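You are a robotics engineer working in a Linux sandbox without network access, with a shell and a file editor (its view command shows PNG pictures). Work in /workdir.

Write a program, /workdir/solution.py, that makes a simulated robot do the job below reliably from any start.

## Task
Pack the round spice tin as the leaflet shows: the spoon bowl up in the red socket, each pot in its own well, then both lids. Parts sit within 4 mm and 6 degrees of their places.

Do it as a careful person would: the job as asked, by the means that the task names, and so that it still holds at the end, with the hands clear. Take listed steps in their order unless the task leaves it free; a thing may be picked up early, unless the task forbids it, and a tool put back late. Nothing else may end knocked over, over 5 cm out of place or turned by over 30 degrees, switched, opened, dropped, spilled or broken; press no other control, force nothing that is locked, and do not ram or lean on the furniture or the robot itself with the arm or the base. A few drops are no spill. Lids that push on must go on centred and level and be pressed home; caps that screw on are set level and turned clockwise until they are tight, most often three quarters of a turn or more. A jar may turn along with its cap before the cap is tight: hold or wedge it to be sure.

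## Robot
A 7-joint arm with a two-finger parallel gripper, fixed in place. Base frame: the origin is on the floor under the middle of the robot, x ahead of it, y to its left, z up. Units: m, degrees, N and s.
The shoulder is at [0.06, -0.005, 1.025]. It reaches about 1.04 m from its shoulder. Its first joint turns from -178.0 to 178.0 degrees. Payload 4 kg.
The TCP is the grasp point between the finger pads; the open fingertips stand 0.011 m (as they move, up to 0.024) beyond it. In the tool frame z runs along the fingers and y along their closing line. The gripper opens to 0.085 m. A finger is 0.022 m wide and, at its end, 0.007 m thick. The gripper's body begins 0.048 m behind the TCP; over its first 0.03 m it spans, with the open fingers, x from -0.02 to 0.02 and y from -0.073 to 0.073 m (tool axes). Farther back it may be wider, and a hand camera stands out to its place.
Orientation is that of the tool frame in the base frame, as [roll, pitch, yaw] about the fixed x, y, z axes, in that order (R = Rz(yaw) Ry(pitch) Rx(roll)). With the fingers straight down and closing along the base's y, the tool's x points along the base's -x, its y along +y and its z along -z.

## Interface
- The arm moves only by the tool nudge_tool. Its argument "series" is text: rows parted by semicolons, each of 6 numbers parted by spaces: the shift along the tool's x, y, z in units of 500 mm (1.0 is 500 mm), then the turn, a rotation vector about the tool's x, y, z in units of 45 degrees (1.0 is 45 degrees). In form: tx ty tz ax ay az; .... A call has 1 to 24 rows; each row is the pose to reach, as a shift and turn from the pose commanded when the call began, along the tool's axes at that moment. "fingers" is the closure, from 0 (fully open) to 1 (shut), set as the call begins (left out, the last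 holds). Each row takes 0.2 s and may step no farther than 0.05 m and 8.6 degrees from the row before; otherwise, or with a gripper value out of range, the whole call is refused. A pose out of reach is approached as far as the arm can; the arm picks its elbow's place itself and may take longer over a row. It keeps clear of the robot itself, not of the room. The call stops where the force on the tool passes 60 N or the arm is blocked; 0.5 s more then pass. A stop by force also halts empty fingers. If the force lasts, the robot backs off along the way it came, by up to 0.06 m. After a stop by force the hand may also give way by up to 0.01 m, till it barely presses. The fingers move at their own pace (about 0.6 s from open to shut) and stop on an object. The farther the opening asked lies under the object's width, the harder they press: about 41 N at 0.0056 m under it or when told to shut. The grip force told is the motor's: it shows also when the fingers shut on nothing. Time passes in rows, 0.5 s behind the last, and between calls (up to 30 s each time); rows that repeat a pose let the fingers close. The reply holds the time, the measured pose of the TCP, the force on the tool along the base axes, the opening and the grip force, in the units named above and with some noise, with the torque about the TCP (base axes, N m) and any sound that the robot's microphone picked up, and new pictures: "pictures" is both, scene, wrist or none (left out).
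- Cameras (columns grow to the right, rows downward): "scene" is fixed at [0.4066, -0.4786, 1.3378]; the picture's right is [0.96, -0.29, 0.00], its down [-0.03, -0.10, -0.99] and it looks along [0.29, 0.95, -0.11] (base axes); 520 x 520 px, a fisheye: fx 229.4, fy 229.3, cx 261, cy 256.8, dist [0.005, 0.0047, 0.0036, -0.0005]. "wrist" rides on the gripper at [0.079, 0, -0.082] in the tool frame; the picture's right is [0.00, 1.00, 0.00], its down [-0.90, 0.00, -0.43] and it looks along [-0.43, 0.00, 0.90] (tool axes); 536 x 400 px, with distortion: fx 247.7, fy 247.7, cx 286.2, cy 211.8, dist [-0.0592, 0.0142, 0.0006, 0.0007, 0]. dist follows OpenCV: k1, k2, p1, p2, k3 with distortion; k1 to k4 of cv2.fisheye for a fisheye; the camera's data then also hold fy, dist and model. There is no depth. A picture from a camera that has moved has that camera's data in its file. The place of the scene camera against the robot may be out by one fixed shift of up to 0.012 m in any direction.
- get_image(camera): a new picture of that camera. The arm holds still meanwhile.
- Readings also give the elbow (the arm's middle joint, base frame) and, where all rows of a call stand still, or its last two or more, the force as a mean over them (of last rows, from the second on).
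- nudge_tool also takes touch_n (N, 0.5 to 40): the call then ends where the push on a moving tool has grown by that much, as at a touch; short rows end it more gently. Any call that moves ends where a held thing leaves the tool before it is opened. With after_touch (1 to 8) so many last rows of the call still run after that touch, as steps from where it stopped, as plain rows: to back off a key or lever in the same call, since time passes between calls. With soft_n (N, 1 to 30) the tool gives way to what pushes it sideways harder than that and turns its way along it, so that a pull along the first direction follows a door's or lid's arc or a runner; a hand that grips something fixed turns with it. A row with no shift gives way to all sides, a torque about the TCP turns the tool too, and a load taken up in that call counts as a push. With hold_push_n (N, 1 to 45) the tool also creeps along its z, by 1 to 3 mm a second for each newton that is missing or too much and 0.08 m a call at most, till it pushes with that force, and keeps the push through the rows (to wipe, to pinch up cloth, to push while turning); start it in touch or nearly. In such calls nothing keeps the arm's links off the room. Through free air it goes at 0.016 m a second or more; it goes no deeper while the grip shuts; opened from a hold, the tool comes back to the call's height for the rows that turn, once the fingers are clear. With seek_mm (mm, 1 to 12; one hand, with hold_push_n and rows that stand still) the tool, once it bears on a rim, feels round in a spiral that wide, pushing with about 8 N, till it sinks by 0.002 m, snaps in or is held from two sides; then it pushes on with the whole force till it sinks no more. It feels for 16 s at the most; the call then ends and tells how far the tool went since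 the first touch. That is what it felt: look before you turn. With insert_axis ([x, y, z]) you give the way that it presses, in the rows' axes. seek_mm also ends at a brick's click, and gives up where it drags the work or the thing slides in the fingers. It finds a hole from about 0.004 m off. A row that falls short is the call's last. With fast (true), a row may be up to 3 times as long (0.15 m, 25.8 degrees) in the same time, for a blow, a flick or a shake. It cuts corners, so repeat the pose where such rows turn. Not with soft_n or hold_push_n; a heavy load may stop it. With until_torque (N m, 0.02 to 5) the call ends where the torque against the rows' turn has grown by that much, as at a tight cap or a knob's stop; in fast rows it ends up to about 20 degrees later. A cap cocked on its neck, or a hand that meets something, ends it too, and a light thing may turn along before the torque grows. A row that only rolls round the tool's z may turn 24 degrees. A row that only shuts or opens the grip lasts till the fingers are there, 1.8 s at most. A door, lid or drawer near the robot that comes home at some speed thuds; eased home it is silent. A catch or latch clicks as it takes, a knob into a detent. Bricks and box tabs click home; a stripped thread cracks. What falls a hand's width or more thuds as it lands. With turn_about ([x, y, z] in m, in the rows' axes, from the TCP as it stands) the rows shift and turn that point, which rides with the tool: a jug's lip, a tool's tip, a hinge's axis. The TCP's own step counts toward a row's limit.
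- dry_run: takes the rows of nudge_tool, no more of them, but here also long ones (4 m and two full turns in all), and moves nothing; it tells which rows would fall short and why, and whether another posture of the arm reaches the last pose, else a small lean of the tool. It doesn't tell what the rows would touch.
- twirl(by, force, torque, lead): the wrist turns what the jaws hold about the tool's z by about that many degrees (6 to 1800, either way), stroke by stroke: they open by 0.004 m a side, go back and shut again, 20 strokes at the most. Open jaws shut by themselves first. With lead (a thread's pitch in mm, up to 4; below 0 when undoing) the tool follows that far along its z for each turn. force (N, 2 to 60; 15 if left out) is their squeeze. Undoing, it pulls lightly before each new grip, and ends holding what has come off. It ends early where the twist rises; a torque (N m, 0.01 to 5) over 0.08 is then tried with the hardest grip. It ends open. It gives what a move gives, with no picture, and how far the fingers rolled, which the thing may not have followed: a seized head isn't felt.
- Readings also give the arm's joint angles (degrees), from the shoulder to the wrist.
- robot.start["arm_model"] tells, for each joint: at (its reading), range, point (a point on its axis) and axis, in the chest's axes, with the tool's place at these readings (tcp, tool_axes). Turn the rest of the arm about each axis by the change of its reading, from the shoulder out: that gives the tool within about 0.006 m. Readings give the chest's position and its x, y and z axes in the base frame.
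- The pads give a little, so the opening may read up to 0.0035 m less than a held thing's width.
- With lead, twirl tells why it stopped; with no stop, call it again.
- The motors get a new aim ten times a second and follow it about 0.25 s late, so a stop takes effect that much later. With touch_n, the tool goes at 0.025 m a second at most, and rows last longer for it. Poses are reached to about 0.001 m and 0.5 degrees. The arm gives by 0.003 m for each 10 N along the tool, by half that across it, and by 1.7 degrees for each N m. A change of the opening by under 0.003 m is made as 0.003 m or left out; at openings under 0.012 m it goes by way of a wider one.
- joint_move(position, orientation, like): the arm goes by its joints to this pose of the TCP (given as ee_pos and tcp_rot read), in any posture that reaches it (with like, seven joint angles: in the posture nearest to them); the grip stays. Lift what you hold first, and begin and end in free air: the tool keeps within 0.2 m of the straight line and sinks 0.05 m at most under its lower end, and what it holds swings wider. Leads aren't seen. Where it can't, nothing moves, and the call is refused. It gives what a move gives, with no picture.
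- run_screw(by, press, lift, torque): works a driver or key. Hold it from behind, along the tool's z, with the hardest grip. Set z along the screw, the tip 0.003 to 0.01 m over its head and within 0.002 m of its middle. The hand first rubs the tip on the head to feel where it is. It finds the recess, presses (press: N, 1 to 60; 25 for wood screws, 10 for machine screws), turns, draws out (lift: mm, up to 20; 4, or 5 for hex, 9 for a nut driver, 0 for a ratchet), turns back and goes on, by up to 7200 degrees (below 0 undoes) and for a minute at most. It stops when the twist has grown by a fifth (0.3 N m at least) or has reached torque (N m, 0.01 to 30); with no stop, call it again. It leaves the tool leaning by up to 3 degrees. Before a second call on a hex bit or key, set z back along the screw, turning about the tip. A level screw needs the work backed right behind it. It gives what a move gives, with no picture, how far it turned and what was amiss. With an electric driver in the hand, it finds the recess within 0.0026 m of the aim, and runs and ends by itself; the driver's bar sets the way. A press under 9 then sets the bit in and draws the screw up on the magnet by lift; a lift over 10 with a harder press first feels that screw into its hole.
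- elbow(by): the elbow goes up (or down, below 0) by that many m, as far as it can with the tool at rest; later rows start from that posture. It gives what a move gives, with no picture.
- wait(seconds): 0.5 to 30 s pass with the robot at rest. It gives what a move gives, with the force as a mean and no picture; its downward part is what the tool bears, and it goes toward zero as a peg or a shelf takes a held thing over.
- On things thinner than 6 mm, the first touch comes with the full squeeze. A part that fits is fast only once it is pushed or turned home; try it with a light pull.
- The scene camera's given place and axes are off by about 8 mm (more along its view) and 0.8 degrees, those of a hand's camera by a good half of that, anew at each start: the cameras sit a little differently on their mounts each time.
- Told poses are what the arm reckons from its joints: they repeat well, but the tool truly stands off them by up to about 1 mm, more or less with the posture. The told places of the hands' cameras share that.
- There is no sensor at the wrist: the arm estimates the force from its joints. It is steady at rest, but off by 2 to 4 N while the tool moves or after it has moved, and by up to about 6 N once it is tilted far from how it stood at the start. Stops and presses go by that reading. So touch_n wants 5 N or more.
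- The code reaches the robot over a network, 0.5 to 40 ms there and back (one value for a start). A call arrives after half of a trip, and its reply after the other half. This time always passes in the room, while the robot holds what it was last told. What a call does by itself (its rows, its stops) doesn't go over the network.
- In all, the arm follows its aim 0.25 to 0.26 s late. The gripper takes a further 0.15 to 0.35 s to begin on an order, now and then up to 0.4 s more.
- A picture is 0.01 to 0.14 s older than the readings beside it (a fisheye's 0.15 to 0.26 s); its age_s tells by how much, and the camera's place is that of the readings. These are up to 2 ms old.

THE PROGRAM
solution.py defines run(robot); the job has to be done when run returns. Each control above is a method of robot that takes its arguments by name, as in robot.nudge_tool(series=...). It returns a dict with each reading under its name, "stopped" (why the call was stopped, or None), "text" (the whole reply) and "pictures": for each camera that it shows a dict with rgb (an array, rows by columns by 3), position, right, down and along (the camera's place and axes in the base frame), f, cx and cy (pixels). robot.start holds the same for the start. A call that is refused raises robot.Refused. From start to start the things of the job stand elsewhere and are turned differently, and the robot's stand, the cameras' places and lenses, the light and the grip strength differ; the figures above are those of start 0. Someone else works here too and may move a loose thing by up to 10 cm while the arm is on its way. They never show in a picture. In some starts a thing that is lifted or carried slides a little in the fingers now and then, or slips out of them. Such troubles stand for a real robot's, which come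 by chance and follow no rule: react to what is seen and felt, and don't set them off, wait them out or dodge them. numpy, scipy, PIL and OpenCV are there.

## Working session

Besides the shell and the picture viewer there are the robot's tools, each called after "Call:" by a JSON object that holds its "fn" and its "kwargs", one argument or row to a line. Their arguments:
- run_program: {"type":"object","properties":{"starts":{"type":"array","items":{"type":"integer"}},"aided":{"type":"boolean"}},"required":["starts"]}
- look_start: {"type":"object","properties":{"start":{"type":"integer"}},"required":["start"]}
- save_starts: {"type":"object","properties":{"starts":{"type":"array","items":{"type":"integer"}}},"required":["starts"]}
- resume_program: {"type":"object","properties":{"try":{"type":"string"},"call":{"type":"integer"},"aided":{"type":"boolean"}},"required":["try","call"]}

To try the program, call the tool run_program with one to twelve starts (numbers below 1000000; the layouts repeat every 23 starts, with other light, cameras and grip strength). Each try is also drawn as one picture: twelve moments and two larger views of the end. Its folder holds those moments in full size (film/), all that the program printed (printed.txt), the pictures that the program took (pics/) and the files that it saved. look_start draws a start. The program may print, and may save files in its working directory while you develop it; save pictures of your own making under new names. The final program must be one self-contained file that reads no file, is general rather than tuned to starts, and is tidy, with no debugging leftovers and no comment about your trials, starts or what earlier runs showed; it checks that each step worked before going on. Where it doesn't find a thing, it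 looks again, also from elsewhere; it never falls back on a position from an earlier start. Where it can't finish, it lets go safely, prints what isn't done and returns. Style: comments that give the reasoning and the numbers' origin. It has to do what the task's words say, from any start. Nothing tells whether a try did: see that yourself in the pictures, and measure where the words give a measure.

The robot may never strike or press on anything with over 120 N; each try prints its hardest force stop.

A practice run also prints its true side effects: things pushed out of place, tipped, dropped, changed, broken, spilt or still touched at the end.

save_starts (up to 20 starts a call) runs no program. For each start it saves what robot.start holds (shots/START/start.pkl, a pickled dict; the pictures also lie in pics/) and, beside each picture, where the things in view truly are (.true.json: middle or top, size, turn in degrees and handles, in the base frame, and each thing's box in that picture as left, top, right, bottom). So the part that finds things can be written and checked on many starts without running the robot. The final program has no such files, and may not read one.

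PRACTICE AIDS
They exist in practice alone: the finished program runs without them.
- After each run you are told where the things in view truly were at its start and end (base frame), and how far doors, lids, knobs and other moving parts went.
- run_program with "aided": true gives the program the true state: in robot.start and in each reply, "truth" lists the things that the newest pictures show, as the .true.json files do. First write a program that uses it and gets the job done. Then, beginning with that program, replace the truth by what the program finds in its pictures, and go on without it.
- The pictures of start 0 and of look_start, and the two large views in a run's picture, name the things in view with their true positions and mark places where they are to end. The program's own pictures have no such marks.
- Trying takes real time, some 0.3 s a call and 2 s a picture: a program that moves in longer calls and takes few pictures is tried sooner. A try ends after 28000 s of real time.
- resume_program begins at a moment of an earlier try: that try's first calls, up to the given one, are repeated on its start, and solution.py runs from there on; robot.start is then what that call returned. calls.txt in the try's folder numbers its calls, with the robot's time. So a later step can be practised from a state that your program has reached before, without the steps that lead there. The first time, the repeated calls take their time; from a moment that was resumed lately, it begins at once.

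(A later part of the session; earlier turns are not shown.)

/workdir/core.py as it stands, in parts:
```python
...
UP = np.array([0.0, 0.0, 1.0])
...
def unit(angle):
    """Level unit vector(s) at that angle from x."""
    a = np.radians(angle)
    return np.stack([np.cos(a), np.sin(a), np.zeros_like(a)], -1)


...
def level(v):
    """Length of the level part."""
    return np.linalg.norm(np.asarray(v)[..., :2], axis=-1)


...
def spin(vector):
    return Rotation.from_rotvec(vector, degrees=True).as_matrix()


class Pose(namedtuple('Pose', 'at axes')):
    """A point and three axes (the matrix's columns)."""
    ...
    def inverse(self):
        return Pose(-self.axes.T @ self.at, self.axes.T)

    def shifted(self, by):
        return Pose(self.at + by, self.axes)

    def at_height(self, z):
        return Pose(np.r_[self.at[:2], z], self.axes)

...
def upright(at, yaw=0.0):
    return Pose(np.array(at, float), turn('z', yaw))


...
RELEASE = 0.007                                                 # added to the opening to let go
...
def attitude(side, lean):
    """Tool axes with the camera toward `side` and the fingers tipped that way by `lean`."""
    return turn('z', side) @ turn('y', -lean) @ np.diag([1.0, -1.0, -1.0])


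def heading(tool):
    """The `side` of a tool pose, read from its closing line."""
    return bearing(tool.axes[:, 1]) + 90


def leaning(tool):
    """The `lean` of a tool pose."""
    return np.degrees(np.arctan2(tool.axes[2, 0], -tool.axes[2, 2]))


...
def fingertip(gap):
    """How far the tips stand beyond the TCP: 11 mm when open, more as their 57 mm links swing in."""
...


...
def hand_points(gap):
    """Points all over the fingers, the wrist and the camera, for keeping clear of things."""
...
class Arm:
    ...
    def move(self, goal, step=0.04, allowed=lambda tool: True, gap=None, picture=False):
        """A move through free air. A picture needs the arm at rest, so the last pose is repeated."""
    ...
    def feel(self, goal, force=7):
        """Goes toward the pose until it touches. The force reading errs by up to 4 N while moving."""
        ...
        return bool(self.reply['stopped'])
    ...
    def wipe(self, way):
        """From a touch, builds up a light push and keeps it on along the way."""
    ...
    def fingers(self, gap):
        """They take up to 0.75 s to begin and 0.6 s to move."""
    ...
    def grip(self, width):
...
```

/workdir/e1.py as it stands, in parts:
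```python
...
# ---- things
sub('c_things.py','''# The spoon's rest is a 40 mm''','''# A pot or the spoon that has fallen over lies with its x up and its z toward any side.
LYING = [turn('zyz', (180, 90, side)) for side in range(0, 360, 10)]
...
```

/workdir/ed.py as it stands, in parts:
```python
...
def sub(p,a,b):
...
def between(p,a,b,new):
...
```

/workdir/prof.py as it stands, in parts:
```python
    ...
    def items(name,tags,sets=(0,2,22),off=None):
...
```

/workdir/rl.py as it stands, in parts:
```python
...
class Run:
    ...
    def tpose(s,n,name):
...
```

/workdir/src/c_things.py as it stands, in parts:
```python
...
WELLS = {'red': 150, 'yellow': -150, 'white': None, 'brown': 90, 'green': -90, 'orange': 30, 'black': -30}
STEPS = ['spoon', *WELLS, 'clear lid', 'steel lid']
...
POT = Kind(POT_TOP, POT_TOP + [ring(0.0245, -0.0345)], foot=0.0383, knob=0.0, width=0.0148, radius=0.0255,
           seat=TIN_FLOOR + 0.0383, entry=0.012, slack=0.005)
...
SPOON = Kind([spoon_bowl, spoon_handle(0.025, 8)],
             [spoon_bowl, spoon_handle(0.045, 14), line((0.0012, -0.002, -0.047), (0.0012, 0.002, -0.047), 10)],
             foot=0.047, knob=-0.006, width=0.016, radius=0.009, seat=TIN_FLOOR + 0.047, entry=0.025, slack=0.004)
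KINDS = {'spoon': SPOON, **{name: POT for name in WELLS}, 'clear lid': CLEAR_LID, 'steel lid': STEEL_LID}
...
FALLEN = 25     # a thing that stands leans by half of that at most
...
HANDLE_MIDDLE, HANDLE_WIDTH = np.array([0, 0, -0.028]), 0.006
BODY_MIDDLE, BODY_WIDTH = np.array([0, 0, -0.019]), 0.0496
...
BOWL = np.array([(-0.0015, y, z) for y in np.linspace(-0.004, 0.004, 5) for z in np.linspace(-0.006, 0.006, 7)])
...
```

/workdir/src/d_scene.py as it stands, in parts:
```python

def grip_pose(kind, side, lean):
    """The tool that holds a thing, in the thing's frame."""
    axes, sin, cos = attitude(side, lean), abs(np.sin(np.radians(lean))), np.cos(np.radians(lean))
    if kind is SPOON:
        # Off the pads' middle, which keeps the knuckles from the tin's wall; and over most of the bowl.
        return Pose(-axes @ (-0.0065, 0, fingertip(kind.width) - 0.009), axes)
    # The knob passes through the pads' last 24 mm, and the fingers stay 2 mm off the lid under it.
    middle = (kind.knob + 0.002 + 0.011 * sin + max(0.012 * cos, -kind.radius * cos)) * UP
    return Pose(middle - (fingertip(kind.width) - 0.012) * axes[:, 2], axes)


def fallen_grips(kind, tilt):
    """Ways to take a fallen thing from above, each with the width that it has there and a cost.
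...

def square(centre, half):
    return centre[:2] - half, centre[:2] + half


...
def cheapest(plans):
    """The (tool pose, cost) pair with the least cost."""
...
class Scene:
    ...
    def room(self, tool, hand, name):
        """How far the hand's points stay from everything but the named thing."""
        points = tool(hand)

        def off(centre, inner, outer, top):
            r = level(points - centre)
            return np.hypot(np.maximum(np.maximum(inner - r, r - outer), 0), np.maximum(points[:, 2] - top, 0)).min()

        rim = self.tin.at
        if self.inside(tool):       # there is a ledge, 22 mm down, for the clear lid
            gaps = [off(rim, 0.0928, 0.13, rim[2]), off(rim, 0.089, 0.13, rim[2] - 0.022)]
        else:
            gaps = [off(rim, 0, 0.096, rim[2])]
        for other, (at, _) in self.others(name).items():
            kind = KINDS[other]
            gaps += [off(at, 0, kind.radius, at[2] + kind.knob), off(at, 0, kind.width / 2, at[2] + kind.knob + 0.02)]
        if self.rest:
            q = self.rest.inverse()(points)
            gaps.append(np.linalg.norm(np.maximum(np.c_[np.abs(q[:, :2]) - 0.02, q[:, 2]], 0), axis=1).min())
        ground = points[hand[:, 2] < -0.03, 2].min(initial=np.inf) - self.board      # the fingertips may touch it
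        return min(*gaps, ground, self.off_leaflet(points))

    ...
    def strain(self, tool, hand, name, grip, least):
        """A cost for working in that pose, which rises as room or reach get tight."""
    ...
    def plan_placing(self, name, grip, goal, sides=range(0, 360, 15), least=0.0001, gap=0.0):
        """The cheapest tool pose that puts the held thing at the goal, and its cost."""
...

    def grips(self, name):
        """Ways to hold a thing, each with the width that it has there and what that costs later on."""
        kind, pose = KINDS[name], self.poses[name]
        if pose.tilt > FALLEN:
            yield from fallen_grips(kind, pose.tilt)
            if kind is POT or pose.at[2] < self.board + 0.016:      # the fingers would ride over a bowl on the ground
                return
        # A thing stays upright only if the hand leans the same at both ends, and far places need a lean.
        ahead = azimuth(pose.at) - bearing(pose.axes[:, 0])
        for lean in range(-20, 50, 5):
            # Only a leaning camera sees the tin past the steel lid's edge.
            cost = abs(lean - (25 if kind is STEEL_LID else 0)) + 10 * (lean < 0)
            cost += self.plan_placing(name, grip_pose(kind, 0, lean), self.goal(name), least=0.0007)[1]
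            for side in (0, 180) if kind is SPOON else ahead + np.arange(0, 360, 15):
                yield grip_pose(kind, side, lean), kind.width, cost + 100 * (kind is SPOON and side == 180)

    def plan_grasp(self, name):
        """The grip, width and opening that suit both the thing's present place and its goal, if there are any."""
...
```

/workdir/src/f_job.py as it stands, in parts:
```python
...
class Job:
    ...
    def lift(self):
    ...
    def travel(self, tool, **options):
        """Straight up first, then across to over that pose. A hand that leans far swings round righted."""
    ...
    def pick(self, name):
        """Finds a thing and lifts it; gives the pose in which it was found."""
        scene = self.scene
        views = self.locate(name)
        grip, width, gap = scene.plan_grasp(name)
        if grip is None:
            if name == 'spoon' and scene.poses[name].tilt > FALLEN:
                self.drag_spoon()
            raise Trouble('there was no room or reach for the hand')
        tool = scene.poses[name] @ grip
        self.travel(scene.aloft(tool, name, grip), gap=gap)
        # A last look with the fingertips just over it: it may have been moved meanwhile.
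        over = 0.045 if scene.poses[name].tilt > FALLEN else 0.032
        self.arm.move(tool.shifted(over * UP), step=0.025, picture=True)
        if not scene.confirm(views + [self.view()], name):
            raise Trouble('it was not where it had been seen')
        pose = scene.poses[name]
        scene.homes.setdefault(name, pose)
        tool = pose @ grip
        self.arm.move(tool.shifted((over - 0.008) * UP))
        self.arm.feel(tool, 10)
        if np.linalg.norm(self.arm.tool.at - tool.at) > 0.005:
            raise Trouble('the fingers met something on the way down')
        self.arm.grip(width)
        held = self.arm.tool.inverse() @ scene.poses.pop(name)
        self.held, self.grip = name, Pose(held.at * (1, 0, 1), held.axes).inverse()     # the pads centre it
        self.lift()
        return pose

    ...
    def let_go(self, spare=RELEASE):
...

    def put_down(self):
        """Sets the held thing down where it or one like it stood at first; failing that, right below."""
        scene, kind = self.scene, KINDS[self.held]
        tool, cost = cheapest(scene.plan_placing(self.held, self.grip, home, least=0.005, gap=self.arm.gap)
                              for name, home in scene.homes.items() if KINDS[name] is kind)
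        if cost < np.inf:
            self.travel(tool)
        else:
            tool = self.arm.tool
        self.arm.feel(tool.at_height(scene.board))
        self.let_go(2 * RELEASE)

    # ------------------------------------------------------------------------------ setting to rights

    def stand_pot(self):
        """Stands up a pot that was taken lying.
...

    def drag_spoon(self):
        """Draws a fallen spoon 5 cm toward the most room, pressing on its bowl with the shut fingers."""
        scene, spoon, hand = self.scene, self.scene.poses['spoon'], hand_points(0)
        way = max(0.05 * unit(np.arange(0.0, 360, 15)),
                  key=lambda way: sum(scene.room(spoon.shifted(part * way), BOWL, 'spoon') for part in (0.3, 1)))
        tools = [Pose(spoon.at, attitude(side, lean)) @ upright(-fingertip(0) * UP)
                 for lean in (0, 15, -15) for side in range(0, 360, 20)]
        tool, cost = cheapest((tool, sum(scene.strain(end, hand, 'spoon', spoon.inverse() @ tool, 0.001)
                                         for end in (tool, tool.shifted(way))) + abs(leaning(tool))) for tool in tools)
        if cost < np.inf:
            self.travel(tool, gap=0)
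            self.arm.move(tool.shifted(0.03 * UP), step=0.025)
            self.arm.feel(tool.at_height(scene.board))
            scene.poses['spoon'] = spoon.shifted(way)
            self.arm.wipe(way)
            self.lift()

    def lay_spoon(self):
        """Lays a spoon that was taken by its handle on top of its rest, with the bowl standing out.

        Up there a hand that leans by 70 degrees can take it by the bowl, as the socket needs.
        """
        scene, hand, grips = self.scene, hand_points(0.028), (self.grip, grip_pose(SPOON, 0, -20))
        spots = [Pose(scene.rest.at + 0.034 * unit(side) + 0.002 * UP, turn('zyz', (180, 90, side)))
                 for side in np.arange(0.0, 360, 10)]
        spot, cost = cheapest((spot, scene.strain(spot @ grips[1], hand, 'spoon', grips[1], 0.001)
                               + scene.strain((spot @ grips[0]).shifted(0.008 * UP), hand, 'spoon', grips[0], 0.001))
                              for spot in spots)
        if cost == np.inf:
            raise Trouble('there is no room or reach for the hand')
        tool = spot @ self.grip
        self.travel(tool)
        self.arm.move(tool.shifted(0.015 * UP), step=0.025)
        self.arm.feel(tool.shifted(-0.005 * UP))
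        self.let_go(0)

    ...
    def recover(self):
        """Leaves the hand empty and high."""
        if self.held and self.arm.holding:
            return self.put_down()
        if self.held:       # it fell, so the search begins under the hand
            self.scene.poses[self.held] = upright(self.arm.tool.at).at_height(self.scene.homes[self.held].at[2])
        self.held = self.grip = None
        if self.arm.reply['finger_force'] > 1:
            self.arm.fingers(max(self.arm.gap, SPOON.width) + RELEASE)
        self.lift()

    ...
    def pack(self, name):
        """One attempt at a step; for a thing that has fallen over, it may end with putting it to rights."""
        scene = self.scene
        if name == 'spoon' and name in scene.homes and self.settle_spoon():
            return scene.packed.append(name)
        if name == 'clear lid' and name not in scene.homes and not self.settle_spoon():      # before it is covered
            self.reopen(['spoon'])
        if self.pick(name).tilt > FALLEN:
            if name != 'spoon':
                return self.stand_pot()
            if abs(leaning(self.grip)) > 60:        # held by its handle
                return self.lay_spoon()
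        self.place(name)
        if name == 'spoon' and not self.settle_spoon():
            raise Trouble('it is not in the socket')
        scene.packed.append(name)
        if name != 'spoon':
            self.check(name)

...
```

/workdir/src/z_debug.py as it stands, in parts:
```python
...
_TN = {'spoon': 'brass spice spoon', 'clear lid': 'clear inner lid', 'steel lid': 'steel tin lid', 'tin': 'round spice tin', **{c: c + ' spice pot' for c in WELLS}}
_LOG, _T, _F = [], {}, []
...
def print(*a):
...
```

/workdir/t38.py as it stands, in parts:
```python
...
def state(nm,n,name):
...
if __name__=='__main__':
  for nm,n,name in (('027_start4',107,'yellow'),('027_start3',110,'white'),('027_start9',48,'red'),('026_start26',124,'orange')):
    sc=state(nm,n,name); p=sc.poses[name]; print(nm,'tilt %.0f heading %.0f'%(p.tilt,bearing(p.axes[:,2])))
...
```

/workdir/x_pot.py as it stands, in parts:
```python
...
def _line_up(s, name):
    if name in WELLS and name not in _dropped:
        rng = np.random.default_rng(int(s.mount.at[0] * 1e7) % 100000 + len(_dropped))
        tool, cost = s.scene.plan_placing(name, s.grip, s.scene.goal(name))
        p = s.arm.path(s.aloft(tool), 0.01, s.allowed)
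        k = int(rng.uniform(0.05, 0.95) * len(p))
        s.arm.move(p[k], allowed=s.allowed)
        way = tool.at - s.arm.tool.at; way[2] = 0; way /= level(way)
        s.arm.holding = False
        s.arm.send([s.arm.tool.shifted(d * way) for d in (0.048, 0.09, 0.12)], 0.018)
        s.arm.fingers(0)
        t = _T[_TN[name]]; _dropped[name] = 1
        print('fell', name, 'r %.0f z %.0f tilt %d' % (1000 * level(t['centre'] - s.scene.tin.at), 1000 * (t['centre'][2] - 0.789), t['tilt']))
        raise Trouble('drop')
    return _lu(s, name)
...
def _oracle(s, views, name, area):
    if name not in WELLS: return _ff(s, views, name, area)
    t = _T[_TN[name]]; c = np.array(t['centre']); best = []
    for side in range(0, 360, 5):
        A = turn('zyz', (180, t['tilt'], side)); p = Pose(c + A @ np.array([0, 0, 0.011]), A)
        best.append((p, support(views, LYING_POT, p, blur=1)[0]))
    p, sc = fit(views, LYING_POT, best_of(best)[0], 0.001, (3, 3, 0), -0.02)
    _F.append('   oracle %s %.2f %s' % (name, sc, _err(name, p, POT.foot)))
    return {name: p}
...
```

```bash
cd /workdir && cat > /tmp/e.py <<'E'
from ed import *
between('c_things.py', "def grip_pose(", "def square(centre", '''def tips_past(point, depth, width, axes):
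    """The tool with those axes whose fingertips, shut on that width, reach `depth` past the point."""
    return Pose(point - (fingertip(width) - depth) * axes[:, 2], axes)


def grip_pose(kind, side, lean, depth=0.012):
    """The tool that holds a thing, in the thing's frame."""
    axes, sin, cos = attitude(side, lean), abs(np.sin(np.radians(lean))), np.cos(np.radians(lean))
    if kind is SPOON:
        # Off the pads' middle, which keeps the knuckles from the tin's wall; and over most of the bowl.
        return tips_past(0.0065 * axes[:, 0], 0.009, kind.width, axes)
    # The knob passes between the pads, and the fingers stay 2 mm off the lid under it.
    middle = (kind.knob + 0.002 + 0.011 * sin + max(depth * cos, -kind.radius * cos)) * UP
    return tips_past(middle, depth, kind.width, axes)


def fallen_spoon_grips():
    """Ways to take the spoon by its handle, each with its width and a cost: it needs a second grip."""
    for side, lean in itertools.product((0, 180), (75, 90, 105)):
        axes = attitude(side, lean if side else -lean)
        yield tips_past(HANDLE_MIDDLE, 0.004, HANDLE_WIDTH, axes), HANDLE_WIDTH, 500 + abs(lean - 90)


def fallen_pot_grips(tilt):
    """Ways to take a pot by its body, or by its knob unless that points down; each with its width and a cost.

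    It is the easier to stand up, the more the hand comes from the knob's side.
    """
    for slant, roll, depth in itertools.product(range(-45, 31, 15), (0, 25, -25), (0.01, 0.004)):
        lean = tilt + slant
        cost = (abs(slant) + abs(roll)) / 3 + max(lean - 60, 0) - 1000 * depth
        if lean < 110:
            for middle in (BODY_MIDDLE, BODY_MIDDLE - 0.012 * UP):
                yield tips_past(middle, depth, BODY_WIDTH, attitude(180 + roll, lean)), BODY_WIDTH, cost
            if tilt < 100:
                yield grip_pose(POT, 180 + roll, lean, depth), POT.width, cost + 5


''')
sub('d_scene.py', "yield from fallen_grips(kind, pose.tilt)", "yield from fallen_spoon_grips() if kind is SPOON else fallen_pot_grips(pose.tilt)")
sub('d_scene.py', "at[2] + kind.knob + 0.02)]", "at[2] + kind.knob + 0.018)]")
sub('d_scene.py', "    def grips(self", '''    def plan_setting_down(self, name, grip, gap):
        """The cheapest tool pose that sets the held thing down where it or one like it stood, and its cost."""
        spots, shorts = [self.homes[name]], [0]
        if name in WELLS:
            # The table ends 11 cm short of the line of the lids and the middle pots; a pot keeps well off that edge.
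            edge = np.median([pose.at[0] for pose in {**self.poses, **self.homes}.values()]) - 0.11
            spots = [upright(np.maximum(home.at, (edge + 0.04, -np.inf, 0)))
                     for other, home in self.homes.items() if other in WELLS]
            shorts = range(0, 31, 10)       # taken lying, it may be let go tilted: it tips over only past 48 degrees
        foot, plans = upright(-KINDS[name].foot * UP), []
        for spot, short in itertools.product(spots, shorts):
            tilted = foot @ Pose(np.zeros(3), spin(-short * grip.axes[:, 1])) @ foot.inverse() @ grip
            tool, cost = self.plan_placing(name, tilted, spot, least=0.004, gap=gap)
            plans.append((tool, cost + 3 * short + abs(leaning(tool))))
        return cheapest(plans)

    def grips(self''')
between('f_job.py', "    def put_down(", "    def drag_spoon", '''    def put_down(self):
        """Sets the held thing down on a free spot; failing that, right below."""
        tool, cost = self.scene.plan_setting_down(self.held, self.grip, self.arm.gap)
        if cost < np.inf:
            self.travel(tool)
        else:
            tool = self.arm.tool
        self.arm.feel(tool.at_height(self.scene.board))
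        self.let_go(2 * RELEASE)

    # ------------------------------------------------------------------------------ setting to rights

''')
sub('f_job.py', "return self.stand_pot()", "return self.put_down()")
between('f_job.py', "    def drag_spoon", "    def lay_spoon", '''    def drag(self, name):
        """Draws a fallen thing 5 cm toward the most room, pressing on it with the shut fingers."""
        scene, pose, hand = self.scene, self.scene.poses[name], hand_points(0)
        # The far half of the bowl, where the fingers stay off a handle that slopes up; or the pot's top.
        spot = pose(0.008 * UP) if name == 'spoon' else pose(BODY_MIDDLE) + POT.radius * UP
        way = max(0.05 * unit(np.arange(0.0, 360, 15)),
                  key=lambda way: sum(scene.room(upright(spot + part * way), BOWL, name) for part in (0.3, 1)))
        tools = [tips_past(spot, 0, 0, attitude(side, lean)) for lean in (0, 15, -15) for side in range(0, 360, 20)]
        tool, cost = cheapest((tool, abs(leaning(tool)) + sum(scene.strain(end, hand, name, pose.inverse() @ tool, 0.001)
                                                              for end in (tool, tool.shifted(way)))) for tool in tools)
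        if cost < np.inf:
            self.travel(tool, gap=0)
            self.arm.move(tool.shifted(0.03 * UP), step=0.025)
            self.arm.feel(tool.at_height(scene.board))
            scene.poses[name] = pose.shifted(way / 2)
            self.arm.wipe(way)
            self.lift()

''')
sub('f_job.py', '''            if name == 'spoon' and scene.poses[name].tilt > FALLEN:
                self.drag_spoon()''', '''            if scene.poses[name].tilt > FALLEN:
                self.drag(name)''')
E
PYTHONPATH=. python /tmp/e.py && python - <<'E'
s=open('/workdir/x_pot.py').read()
s=s.replace("""        k = int(rng.uniform(0.05, 0.95) * len(p))
        s.arm.move(p[k], allowed=s.allowed)
        way = tool.at - s.arm.tool.at; way[2] = 0; way /= level(way)
""","""        k = int(rng.uniform(0.0, 1.0) * len(p))
        way = tool.at - s.arm.tool.at; way[2] = 0; way /= level(way); way *= min(k, 10) / 10
        if k > 10: s.arm.move(p[k - 10], allowed=s.allowed)
""").replace("t = _T[_TN[name]]; c =","t = _T[_TN[name]]\n    if t['centre'][2] < 0.7: raise KeyError('floor')\n    c =")
open('/workdir/x_pot.py','w').write(s)
E
./mk.sh x_pot.py; cat > t39.py <<'E'
from t38 import *
import time
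for nm,n,name in (('027_start4',107,'yellow'),('026_start26',124,'orange'),('027_start3',110,'white'),('027_start9',48,'red'),('027_start13',92,'yellow')):
    sc=state(nm,n,name); p=sc.poses[name]; t=time.time(); g,w,gap=sc.plan_grasp(name)
    print(nm,g and (round(leaning(g)),round(heading(g)),w,gap,round(1000*sc.room(p@g,hand_points(gap),name),1)),round(time.time()-t,1))
    if g:
        R=Run(nm); sc.homes={k:R.tpose(12,k) for k in STEPS[1:STEPS.index(name)+1]}; t=time.time(); tool,c=sc.plan_setting_down(name,g,w); q=tool@g.inverse(); print('   ',q.at,round(q.tilt),round(leaning(tool)),round(heading(tool)),c,round(time.time()-t,1))
E
python t39.py
```

```text
1411 core.py
027_start4 (64, 205, 0.0148, 0.0368, np.float64(5.8)) 0.3
    [0.6  0.26 0.83] 0 64 30 64.28075350788446 0.2
026_start26 (61, 180, 0.0496, 0.0716, np.float64(2.2)) 0.2
    [0.55 0.41 0.83] 0 61 45 61.33127263061108 0.5
027_start3 (69, 155, 0.0496, 0.0716, np.float64(2.9)) 0.5
    [0.55 0.02 0.83] 10 59 45 91.84452455047202 0.2
027_start9 None 0.5
027_start13 (73, 180, 0.0148, 0.0368, np.float64(15.0)) 0.3
    [0.67 0.09 0.83] 0 73 30 74.46256118876047 0.2
```

Call:
{"fn": "run_program", "kwargs": {
  "starts": [3,4,9,13,17,20],
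  "aided": true
}}

```text
start 3: the program ran to its end; ended at 115 s after 43 calls; force stops 0; side effects: st chilli on the floor; picture: runs/028_start3/film.png
truly, at the start (base frame, m): round spice tin middle [0.573, 0.175, 0.832], turned 3.0 degrees; white spice pot middle [0.692, 0.329, 0.816], turned -90.0 degrees; yellow spice pot middle [0.528, 0.02, 0.816], turned -95.0 degrees; red spice pot middle [0.548, 0.406, 0.816], turned -90.0 degrees; green spice pot middle [0.544, 0.329, 0.816], turned -90.0 degrees; brown spice pot middle [0.688, 0.406, 0.816], turned -90.0 degrees; black spice pot middle [0.618, 0.324, 0.816], turned -90.0 degrees; orange spice pot middle [0.618, 0.401, 0.816], turned -90.0 degrees; brass spice spoon middle [0.668, 0.021, 0.822], turned -90.0 degrees; clear inner lid middle [0.618, 0.554, 0.798], turned -90.0 degrees; steel tin lid middle [0.603, -0.206, 0.807], turned 106.0 degrees; spoon rest middle [0.668, 0.022, 0.8], turned -90.0 degrees
truly, at the end (base frame, m): round spice tin middle [0.573, 0.175, 0.832], turned 3.0 degrees; white spice pot middle [0.692, 0.329, 0.816], turned -90.0 degrees; yellow spice pot middle [0.528, 0.02, 0.816], turned -95.0 degrees; green spice pot middle [0.536, 0.324, 0.816], turned -92.0 degrees; brown spice pot middle [0.688, 0.406, 0.816], turned -90.0 degrees; black spice pot middle [0.622, 0.322, 0.816], turned -91.0 degrees; orange spice pot middle [0.63, 0.411, 0.816], turned -82.0 degrees; brass spice spoon middle [0.577, 0.096, 0.822], turned 3.0 degrees; clear inner lid middle [0.618, 0.554, 0.798], turned -90.0 degrees; steel tin lid middle [0.603, -0.206, 0.807], turned 106.0 degrees; long blue board middle [0.618, 0.194, 0.784], turned -90.0 degrees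; spice leaflet middle [0.83, 0.39, 0.913], turned -90.0 degrees; spoon rest middle [0.668, 0.022, 0.8], turned -90.0 degrees; foil sachet middle [0.859, 0.11, 0.784], turned -99.0 degrees
truly, parts that move: kettle switch turns from 0 (shut) to 14 (open) degrees: -0 at the start, -0 to -0 on the way, -0 at the end
[38] fell red r 866 z -762 tilt 0
[43]  ~~~~^^^^^^^^^^^^^
  File "solution.py", line 1497, in _run
    job.pack(name)
    ~~~~~~~~^^^^^^
  File "solution.py", line 1376, in pack
    if self.pick(name).tilt > FALLEN:
       ~~~~~~~~~^^^^^^
  File "solution.py", line 1174, in pick
    views = self.locate(name)
  File "solution.py", line 1141, in locate
    if scene.find(views, name, square(was, 0.13)) and level(scene.poses[name].at - was) < 0.03:
       ~~~~~~~~~~^^^^^^^^^^^^^^^^^^^^^^^^^^^^^^^^
  File "solution.py", line 1440, in w
    r = old(self, *a, **k); _F.append('   %s %s' % (fn, after(self, r, *a))); return r
  File "solution.py", line 778, in find
    found.update(self.find_fallen(views, name, area))
                 ~~~~~~~~~~~~~~~~^^^^^^^^^^^^^^^^^^^
  File "solution.py", line 1511, in _oracle
    if t['centre'][2] < 0.7: raise KeyError('floor')
                             ^^^^^^^^^^^^^^^^^^^^^^^
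KeyError: 'floor'

start 4: the program ran to its end; ended at 275 s after 101 calls; force stops 0; side effects: st turmeric on the floor; picture: runs/028_start4/film.png
truly, at the start (base frame, m): round spice tin middle [0.668, 0.024, 0.832], turned -90.0 degrees; white spice pot middle [0.742, 0.179, 0.816], turned -90.0 degrees; yellow spice pot middle [0.568, -0.119, 0.816], turned 16.0 degrees; red spice pot middle [0.598, 0.256, 0.816], turned -90.0 degrees; green spice pot middle [0.594, 0.179, 0.816], turned -90.0 degrees; brown spice pot middle [0.738, 0.256, 0.816], turned -90.0 degrees; black spice pot middle [0.668, 0.174, 0.816], turned -90.0 degrees; orange spice pot middle [0.668, 0.251, 0.816], turned -90.0 degrees; brass spice spoon middle [0.718, -0.129, 0.822], turned -90.0 degrees; clear inner lid middle [0.668, 0.404, 0.798], turned -90.0 degrees; steel tin lid middle [0.644, -0.339, 0.807], turned -71.0 degrees; spoon rest middle [0.718, -0.128, 0.8], turned -90.0 degrees; long blue board middle [0.668, 0.044, 0.784], turned -90.0 degrees
truly, at the end (base frame, m): round spice tin middle [0.668, 0.024, 0.832], turned -90.0 degrees; red spice pot middle [0.72, -0.006, 0.82], turned -61.0 degrees; green spice pot middle [0.586, 0.189, 0.816], turned -85.0 degrees; brown spice pot middle [0.738, 0.256, 0.816], turned -90.0 degrees; steel tin lid middle [0.644, -0.339, 0.807], turned -71.0 degrees; spoon rest middle [0.718, -0.128, 0.8], turned -90.0 degrees; long blue board middle [0.668, 0.044, 0.784], turned -90.0 degrees; foil sachet middle [0.909, -0.041, 0.784], turned -99.0 degrees; teaspoon middle [0.895, -0.16, 0.787], turned -8.0 degrees; sponge middle [0.88, -0.31, 0.796]
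[39] fell red r 131 z 25 tilt 89
[54] red there was no room or reach for the hand
[70] set red 0
[96] yellow it slipped out of the fingers
[101]  ~~~~^^^^^^^^^^^^^
  File "solution.py", line 1497, in _run
    job.pack(name)
    ~~~~~~~~^^^^^^
  File "solution.py", line 1376, in pack
    if self.pick(name).tilt > FALLEN:
       ~~~~~~~~~^^^^^^
  File "solution.py", line 1174, in pick
    views = self.locate(name)
  File "solution.py", line 1141, in locate
    if scene.find(views, name, square(was, 0.13)) and level(scene.poses[name].at - was) < 0.03:
       ~~~~~~~~~~^^^^^^^^^^^^^^^^^^^^^^^^^^^^^^^^
  File "solution.py", line 1440, in w
    r = old(self, *a, **k); _F.append('   %s %s' % (fn, after(self, r, *a))); return r
  File "solution.py", line 778, in find
    found.update(self.find_fallen(views, name, area))
                 ~~~~~~~~~~~~~~~~^^^^^^^^^^^^^^^^^^^
  File "solution.py", line 1511, in _oracle
    if t['centre'][2] < 0.7: raise KeyError('floor')
                             ^^^^^^^^^^^^^^^^^^^^^^^
KeyError: 'floor'

start 9: the program ran to its end; ended at 524 s after 196 calls; force stops 0; side effects: none; picture: runs/028_start9/film.png
truly, at the start (base frame, m): round spice tin middle [0.568, 0.174, 0.832], turned -90.0 degrees; white spice pot middle [0.642, 0.329, 0.816], turned -90.0 degrees; yellow spice pot middle [0.518, 0.022, 0.816], turned -90.0 degrees; red spice pot middle [0.474, 0.432, 0.816], turned -170.0 degrees; green spice pot middle [0.471, 0.324, 0.816], turned -81.0 degrees; brown spice pot middle [0.638, 0.406, 0.816], turned -90.0 degrees; black spice pot middle [0.724, 0.069, 0.807], turned -159.0 degrees; orange spice pot middle [0.568, 0.401, 0.816], turned -90.0 degrees; clear inner lid middle [0.568, 0.554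, 0.798], turned -90.0 degrees; steel tin lid middle [0.552, -0.219, 0.807], turned -92.0 degrees; long blue board middle [0.568, 0.194, 0.784], turned -90.0 degrees; spoon rest middle [0.618, 0.022, 0.8], turned -90.0 degrees
truly, at the end (base frame, m): round spice tin middle [0.568, 0.174, 0.832], turned -90.0 degrees; white spice pot middle [0.568, 0.174, 0.82], turned -136.0 degrees; yellow spice pot middle [0.621, 0.206, 0.82], turned -66.0 degrees; red spice pot middle [0.621, 0.144, 0.82], turned 120.0 degrees; green spice pot middle [0.471, 0.324, 0.816], turned -81.0 degrees; brown spice pot middle [0.608, 0.168, 0.852], turned -99.0 degrees; black spice pot middle [0.724, 0.069, 0.807], turned -159.0 degrees; orange spice pot middle [0.568, 0.401, 0.816], turned -90.0 degrees; brass spice spoon middle [0.489, 0.174, 0.822], turned -90.0 degrees; clear inner lid middle [0.568, 0.554, 0.798], turned -90.0 degrees; steel tin lid middle [0.552, -0.219, 0.807], turned -92.0 degrees; long blue board middle [0.568, 0.194, 0.784], turned -90.0 degrees; spoon rest middle [0.618, 0.022, 0.8], turned -90.0 degrees; foil sachet middle [0.809, 0.11, 0.784], turned -99.0 degrees; spice leaflet middle [0.78, 0.39, 0.913], turned -90.0 degrees; teaspoon middle [0.795, -0.01, 0.787], turned -8.0 degrees
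truly, parts that move: kettle lid turns from 0 (shut) to 82 (open) degrees: -0 at the start, -0 to -0 on the way, -0 at the end
[38] fell red r 241 z 27 tilt 0
[70] fell yellow r 160 z 27 tilt 0
[104] fell white r 125 z 27 tilt 0
[133] fell brown r 39 z 63 tilt 126
[145] brown it was not where it had been seen
[153] brown it was not where it had been seen
[168] set brown 126
[182] set brown 125
[196] set brown 125
[196] FAILED brown

start 13: the program ran to its end; ended at 285 s after 100 calls; force stops 0; side effects: none; picture: runs/028_start13/film.png
truly, at the start (base frame, m): round spice tin middle [0.568, 0.224, 0.832], turned -90.0 degrees; white spice pot middle [0.642, 0.379, 0.816], turned -90.0 degrees; yellow spice pot middle [0.673, 0.087, 0.816], turned 7.0 degrees; red spice pot middle [0.471, 0.454, 0.816], turned 60.0 degrees; green spice pot middle [0.47, 0.365, 0.816], turned -176.0 degrees; brown spice pot middle [0.638, 0.456, 0.816], turned -90.0 degrees; black spice pot middle [0.568, 0.374, 0.816], turned -90.0 degrees; orange spice pot middle [0.568, 0.451, 0.816], turned -90.0 degrees; brass spice spoon middle [0.618, 0.071, 0.822], turned -90.0 degrees; clear inner lid middle [0.568, 0.604, 0.798], turned -90.0 degrees; steel tin lid middle [0.529, -0.095, 0.807], turned 129.0 degrees
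truly, at the end (base frame, m): round spice tin middle [0.568, 0.224, 0.832], turned -90.0 degrees; white spice pot middle [0.642, 0.379, 0.816], turned -90.0 degrees; yellow spice pot middle [0.673, 0.087, 0.816], turned 7.0 degrees; red spice pot middle [0.494, 0.454, 0.816], turned 86.0 degrees; green spice pot middle [0.47, 0.365, 0.816], turned -176.0 degrees; brown spice pot middle [0.638, 0.456, 0.816], turned -90.0 degrees; black spice pot middle [0.568, 0.374, 0.816], turned -90.0 degrees; orange spice pot middle [0.568, 0.451, 0.816], turned -90.0 degrees; brass spice spoon middle [0.489, 0.224, 0.822], turned -90.0 degrees; clear inner lid middle [0.568, 0.604, 0.798], turned -90.0 degrees; steel tin lid middle [0.529, -0.095, 0.807], turned 129.0 degrees; long blue board middle [0.568, 0.244, 0.784], turned -90.0 degrees; spice leaflet middle [0.78, 0.44, 0.913], turned -90.0 degrees; spoon rest middle [0.618, 0.072, 0.8], turned -90.0 degrees; foil sachet middle [0.809, 0.16, 0.784], turned -99.0 degrees
[39] fell red r 53 z 32 tilt 165
[49] red there was no room or reach for the hand
[56] red it was not where it had been seen
[63] red it was not where it had been seen
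[79] set red 138
[100] set red 0
[100] FAILED red

start 17: the program ran to its end; ended at 259 s after 93 calls; force stops 0; side effects: none; picture: runs/028_start17/film.png
truly, at the start (base frame, m): round spice tin middle [0.618, 0.024, 0.832], turned -90.0 degrees; white spice pot middle [0.692, 0.179, 0.816], turned -90.0 degrees; yellow spice pot middle [0.521, -0.133, 0.816], turned 140.0 degrees; red spice pot middle [0.548, 0.256, 0.816], turned -90.0 degrees; green spice pot middle [0.544, 0.179, 0.816], turned -90.0 degrees; brown spice pot middle [0.688, 0.256, 0.816], turned -90.0 degrees; black spice pot middle [0.618, 0.174, 0.816], turned -90.0 degrees; orange spice pot middle [0.618, 0.251, 0.816], turned -90.0 degrees; brass spice spoon middle [0.668, -0.129, 0.822], turned -90.0 degrees; clear inner lid middle [0.606, 0.432, 0.798], turned -177.0 degrees; steel tin lid middle [0.591, -0.299, 0.807], turned 178.0 degrees; long blue board middle [0.618, 0.044, 0.784], turned -90.0 degrees; spoon rest middle [0.668, -0.128, 0.8], turned -90.0 degrees
truly, at the end (base frame, m): round spice tin middle [0.617, 0.023, 0.832], turned -90.0 degrees; white spice pot middle [0.707, 0.183, 0.816], turned -85.0 degrees; yellow spice pot middle [0.521, -0.133, 0.816], turned 140.0 degrees; red spice pot middle [0.733, 0.08, 0.808], turned -95.0 degrees; green spice pot middle [0.544, 0.179, 0.816], turned -90.0 degrees; brown spice pot middle [0.688, 0.256, 0.816], turned -90.0 degrees; black spice pot middle [0.612, 0.177, 0.816], turned -93.0 degrees; orange spice pot middle [0.618, 0.251, 0.816], turned -90.0 degrees; brass spice spoon middle [0.538, 0.023, 0.822], turned -90.0 degrees; clear inner lid middle [0.606, 0.432, 0.798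], turned -177.0 degrees; steel tin lid middle [0.591, -0.299, 0.807], turned 178.0 degrees; long blue board middle [0.618, 0.044, 0.784], turned -90.0 degrees; spice leaflet middle [0.842, 0.242, 0.913], turned -87.0 degrees; foil sachet middle [0.859, -0.04, 0.784], turned -99.0 degrees; spoon rest middle [0.668, -0.128, 0.8], turned -90.0 degrees; electric kettle middle [1.044, 0.182, 0.891], turned -125.0 degrees
truly, parts that move: kettle switch turns from 0 (shut) to 14 (open) degrees: -0 at the start, -0 to -0 on the way, -0 at the end; dial turns from 0 (shut) to 355 (open) degrees: 0 at the start, 0 to 0 on the way, 0 at the end; kettle lid turns from 0 (shut) to 82 (open) degrees: -0 at the start, -0 to -0 on the way, -0 at the end
[32] red it was not where it had been seen
[44] fell red r 131 z 25 tilt 89
[59] red there was no room or reach for the hand
[69] red there was no room or reach for the hand
[80] red there was no room or reach for the hand
[92] red there was no room or reach for the hand
[93] FAILED red

start 20: the program ran to its end; ended at 458 s after 181 calls; force stops 0; side effects: st cardamom on the floor; picture: runs/028_start20/film.png
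truly, at the start (base frame, m): round spice tin middle [0.618, 0.024, 0.832], turned -90.0 degrees; white spice pot middle [0.692, 0.179, 0.816], turned -90.0 degrees; yellow spice pot middle [0.521, -0.139, 0.816], turned 1.0 degrees; red spice pot middle [0.548, 0.256, 0.816], turned -90.0 degrees; green spice pot middle [0.544, 0.179, 0.816], turned -90.0 degrees; brown spice pot middle [0.688, 0.256, 0.816], turned -90.0 degrees; black spice pot middle [0.618, 0.174, 0.816], turned -90.0 degrees; orange spice pot middle [0.618, 0.251, 0.816], turned -90.0 degrees; clear inner lid middle [0.618, 0.404, 0.798], turned -90.0 degrees; steel tin lid middle [0.574, -0.313, 0.807], turned 67.0 degrees; long blue board middle [0.618, 0.044, 0.784], turned -90.0 degrees; spoon rest middle [0.668, -0.128, 0.8], turned -90.0 degrees
truly, at the end (base frame, m): round spice tin middle [0.618, 0.024, 0.832], turned -90.0 degrees; white spice pot middle [0.617, 0.024, 0.82], turned -101.0 degrees; yellow spice pot middle [0.67, 0.054, 0.82], turned 38.0 degrees; red spice pot middle [0.669, -0.006, 0.82], turned -157.0 degrees; brown spice pot middle [0.618, -0.037, 0.82], turned 161.0 degrees; black spice pot middle [0.621, 0.175, 0.816], turned -90.0 degrees; orange spice pot middle [0.618, 0.251, 0.816], turned -90.0 degrees; brass spice spoon middle [0.539, 0.024, 0.822], turned -90.0 degrees; clear inner lid middle [0.618, 0.404, 0.798], turned -90.0 degrees; steel tin lid middle [0.574, -0.313, 0.807], turned 67.0 degrees; long blue board middle [0.618, 0.044, 0.784], turned -90.0 degrees; spice leaflet middle [0.83, 0.24, 0.913], turned -90.0 degrees; spoon rest middle [0.668, -0.128, 0.8], turned -90.0 degrees; foil sachet middle [0.859, -0.04, 0.784], turned -99.0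 degrees; tear strip middle [0.899, -0.047, 0.784], turned -99.0 degrees; teaspoon middle [0.845, -0.16, 0.787], turned -8.0 degrees
truly, parts that move: kettle switch turns from 0 (shut) to 14 (open) degrees: -0 at the start, -0 to -0 on the way, -0 at the end; kettle lid turns from 0 (shut) to 82 (open) degrees: -0 at the start, -0 to -0 on the way, -0 at the end
[39] fell red r 163 z 65 tilt 0
[69] yellow it slipped out of the fingers
[82] fell yellow r 155 z 27 tilt 0
[114] fell white r 164 z 27 tilt 0
[148] fell brown r 213 z 27 tilt 0
[176] fell green r 712 z -762 tilt 87
[181]  ~~~~^^^^^^^^^^^^^
  File "solution.py", line 1497, in _run
    job.pack(name)
    ~~~~~~~~^^^^^^
  File "solution.py", line 1376, in pack
    if self.pick(name).tilt > FALLEN:
       ~~~~~~~~~^^^^^^
  File "solution.py", line 1174, in pick
    views = self.locate(name)
  File "solution.py", line 1141, in locate
    if scene.find(views, name, square(was, 0.13)) and level(scene.poses[name].at - was) < 0.03:
       ~~~~~~~~~~^^^^^^^^^^^^^^^^^^^^^^^^^^^^^^^^
  File "solution.py", line 1440, in w
    r = old(self, *a, **k); _F.append('   %s %s' % (fn, after(self, r, *a))); return r
  File "solution.py", line 778, in find
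    found.update(self.find_fallen(views, name, area))
                 ~~~~~~~~~~~~~~~~^^^^^^^^^^^^^^^^^^^
  File "solution.py", line 1511, in _oracle
    if t['centre'][2] < 0.7: raise KeyError('floor')
                             ^^^^^^^^^^^^^^^^^^^^^^^
KeyError: 'floor'
```

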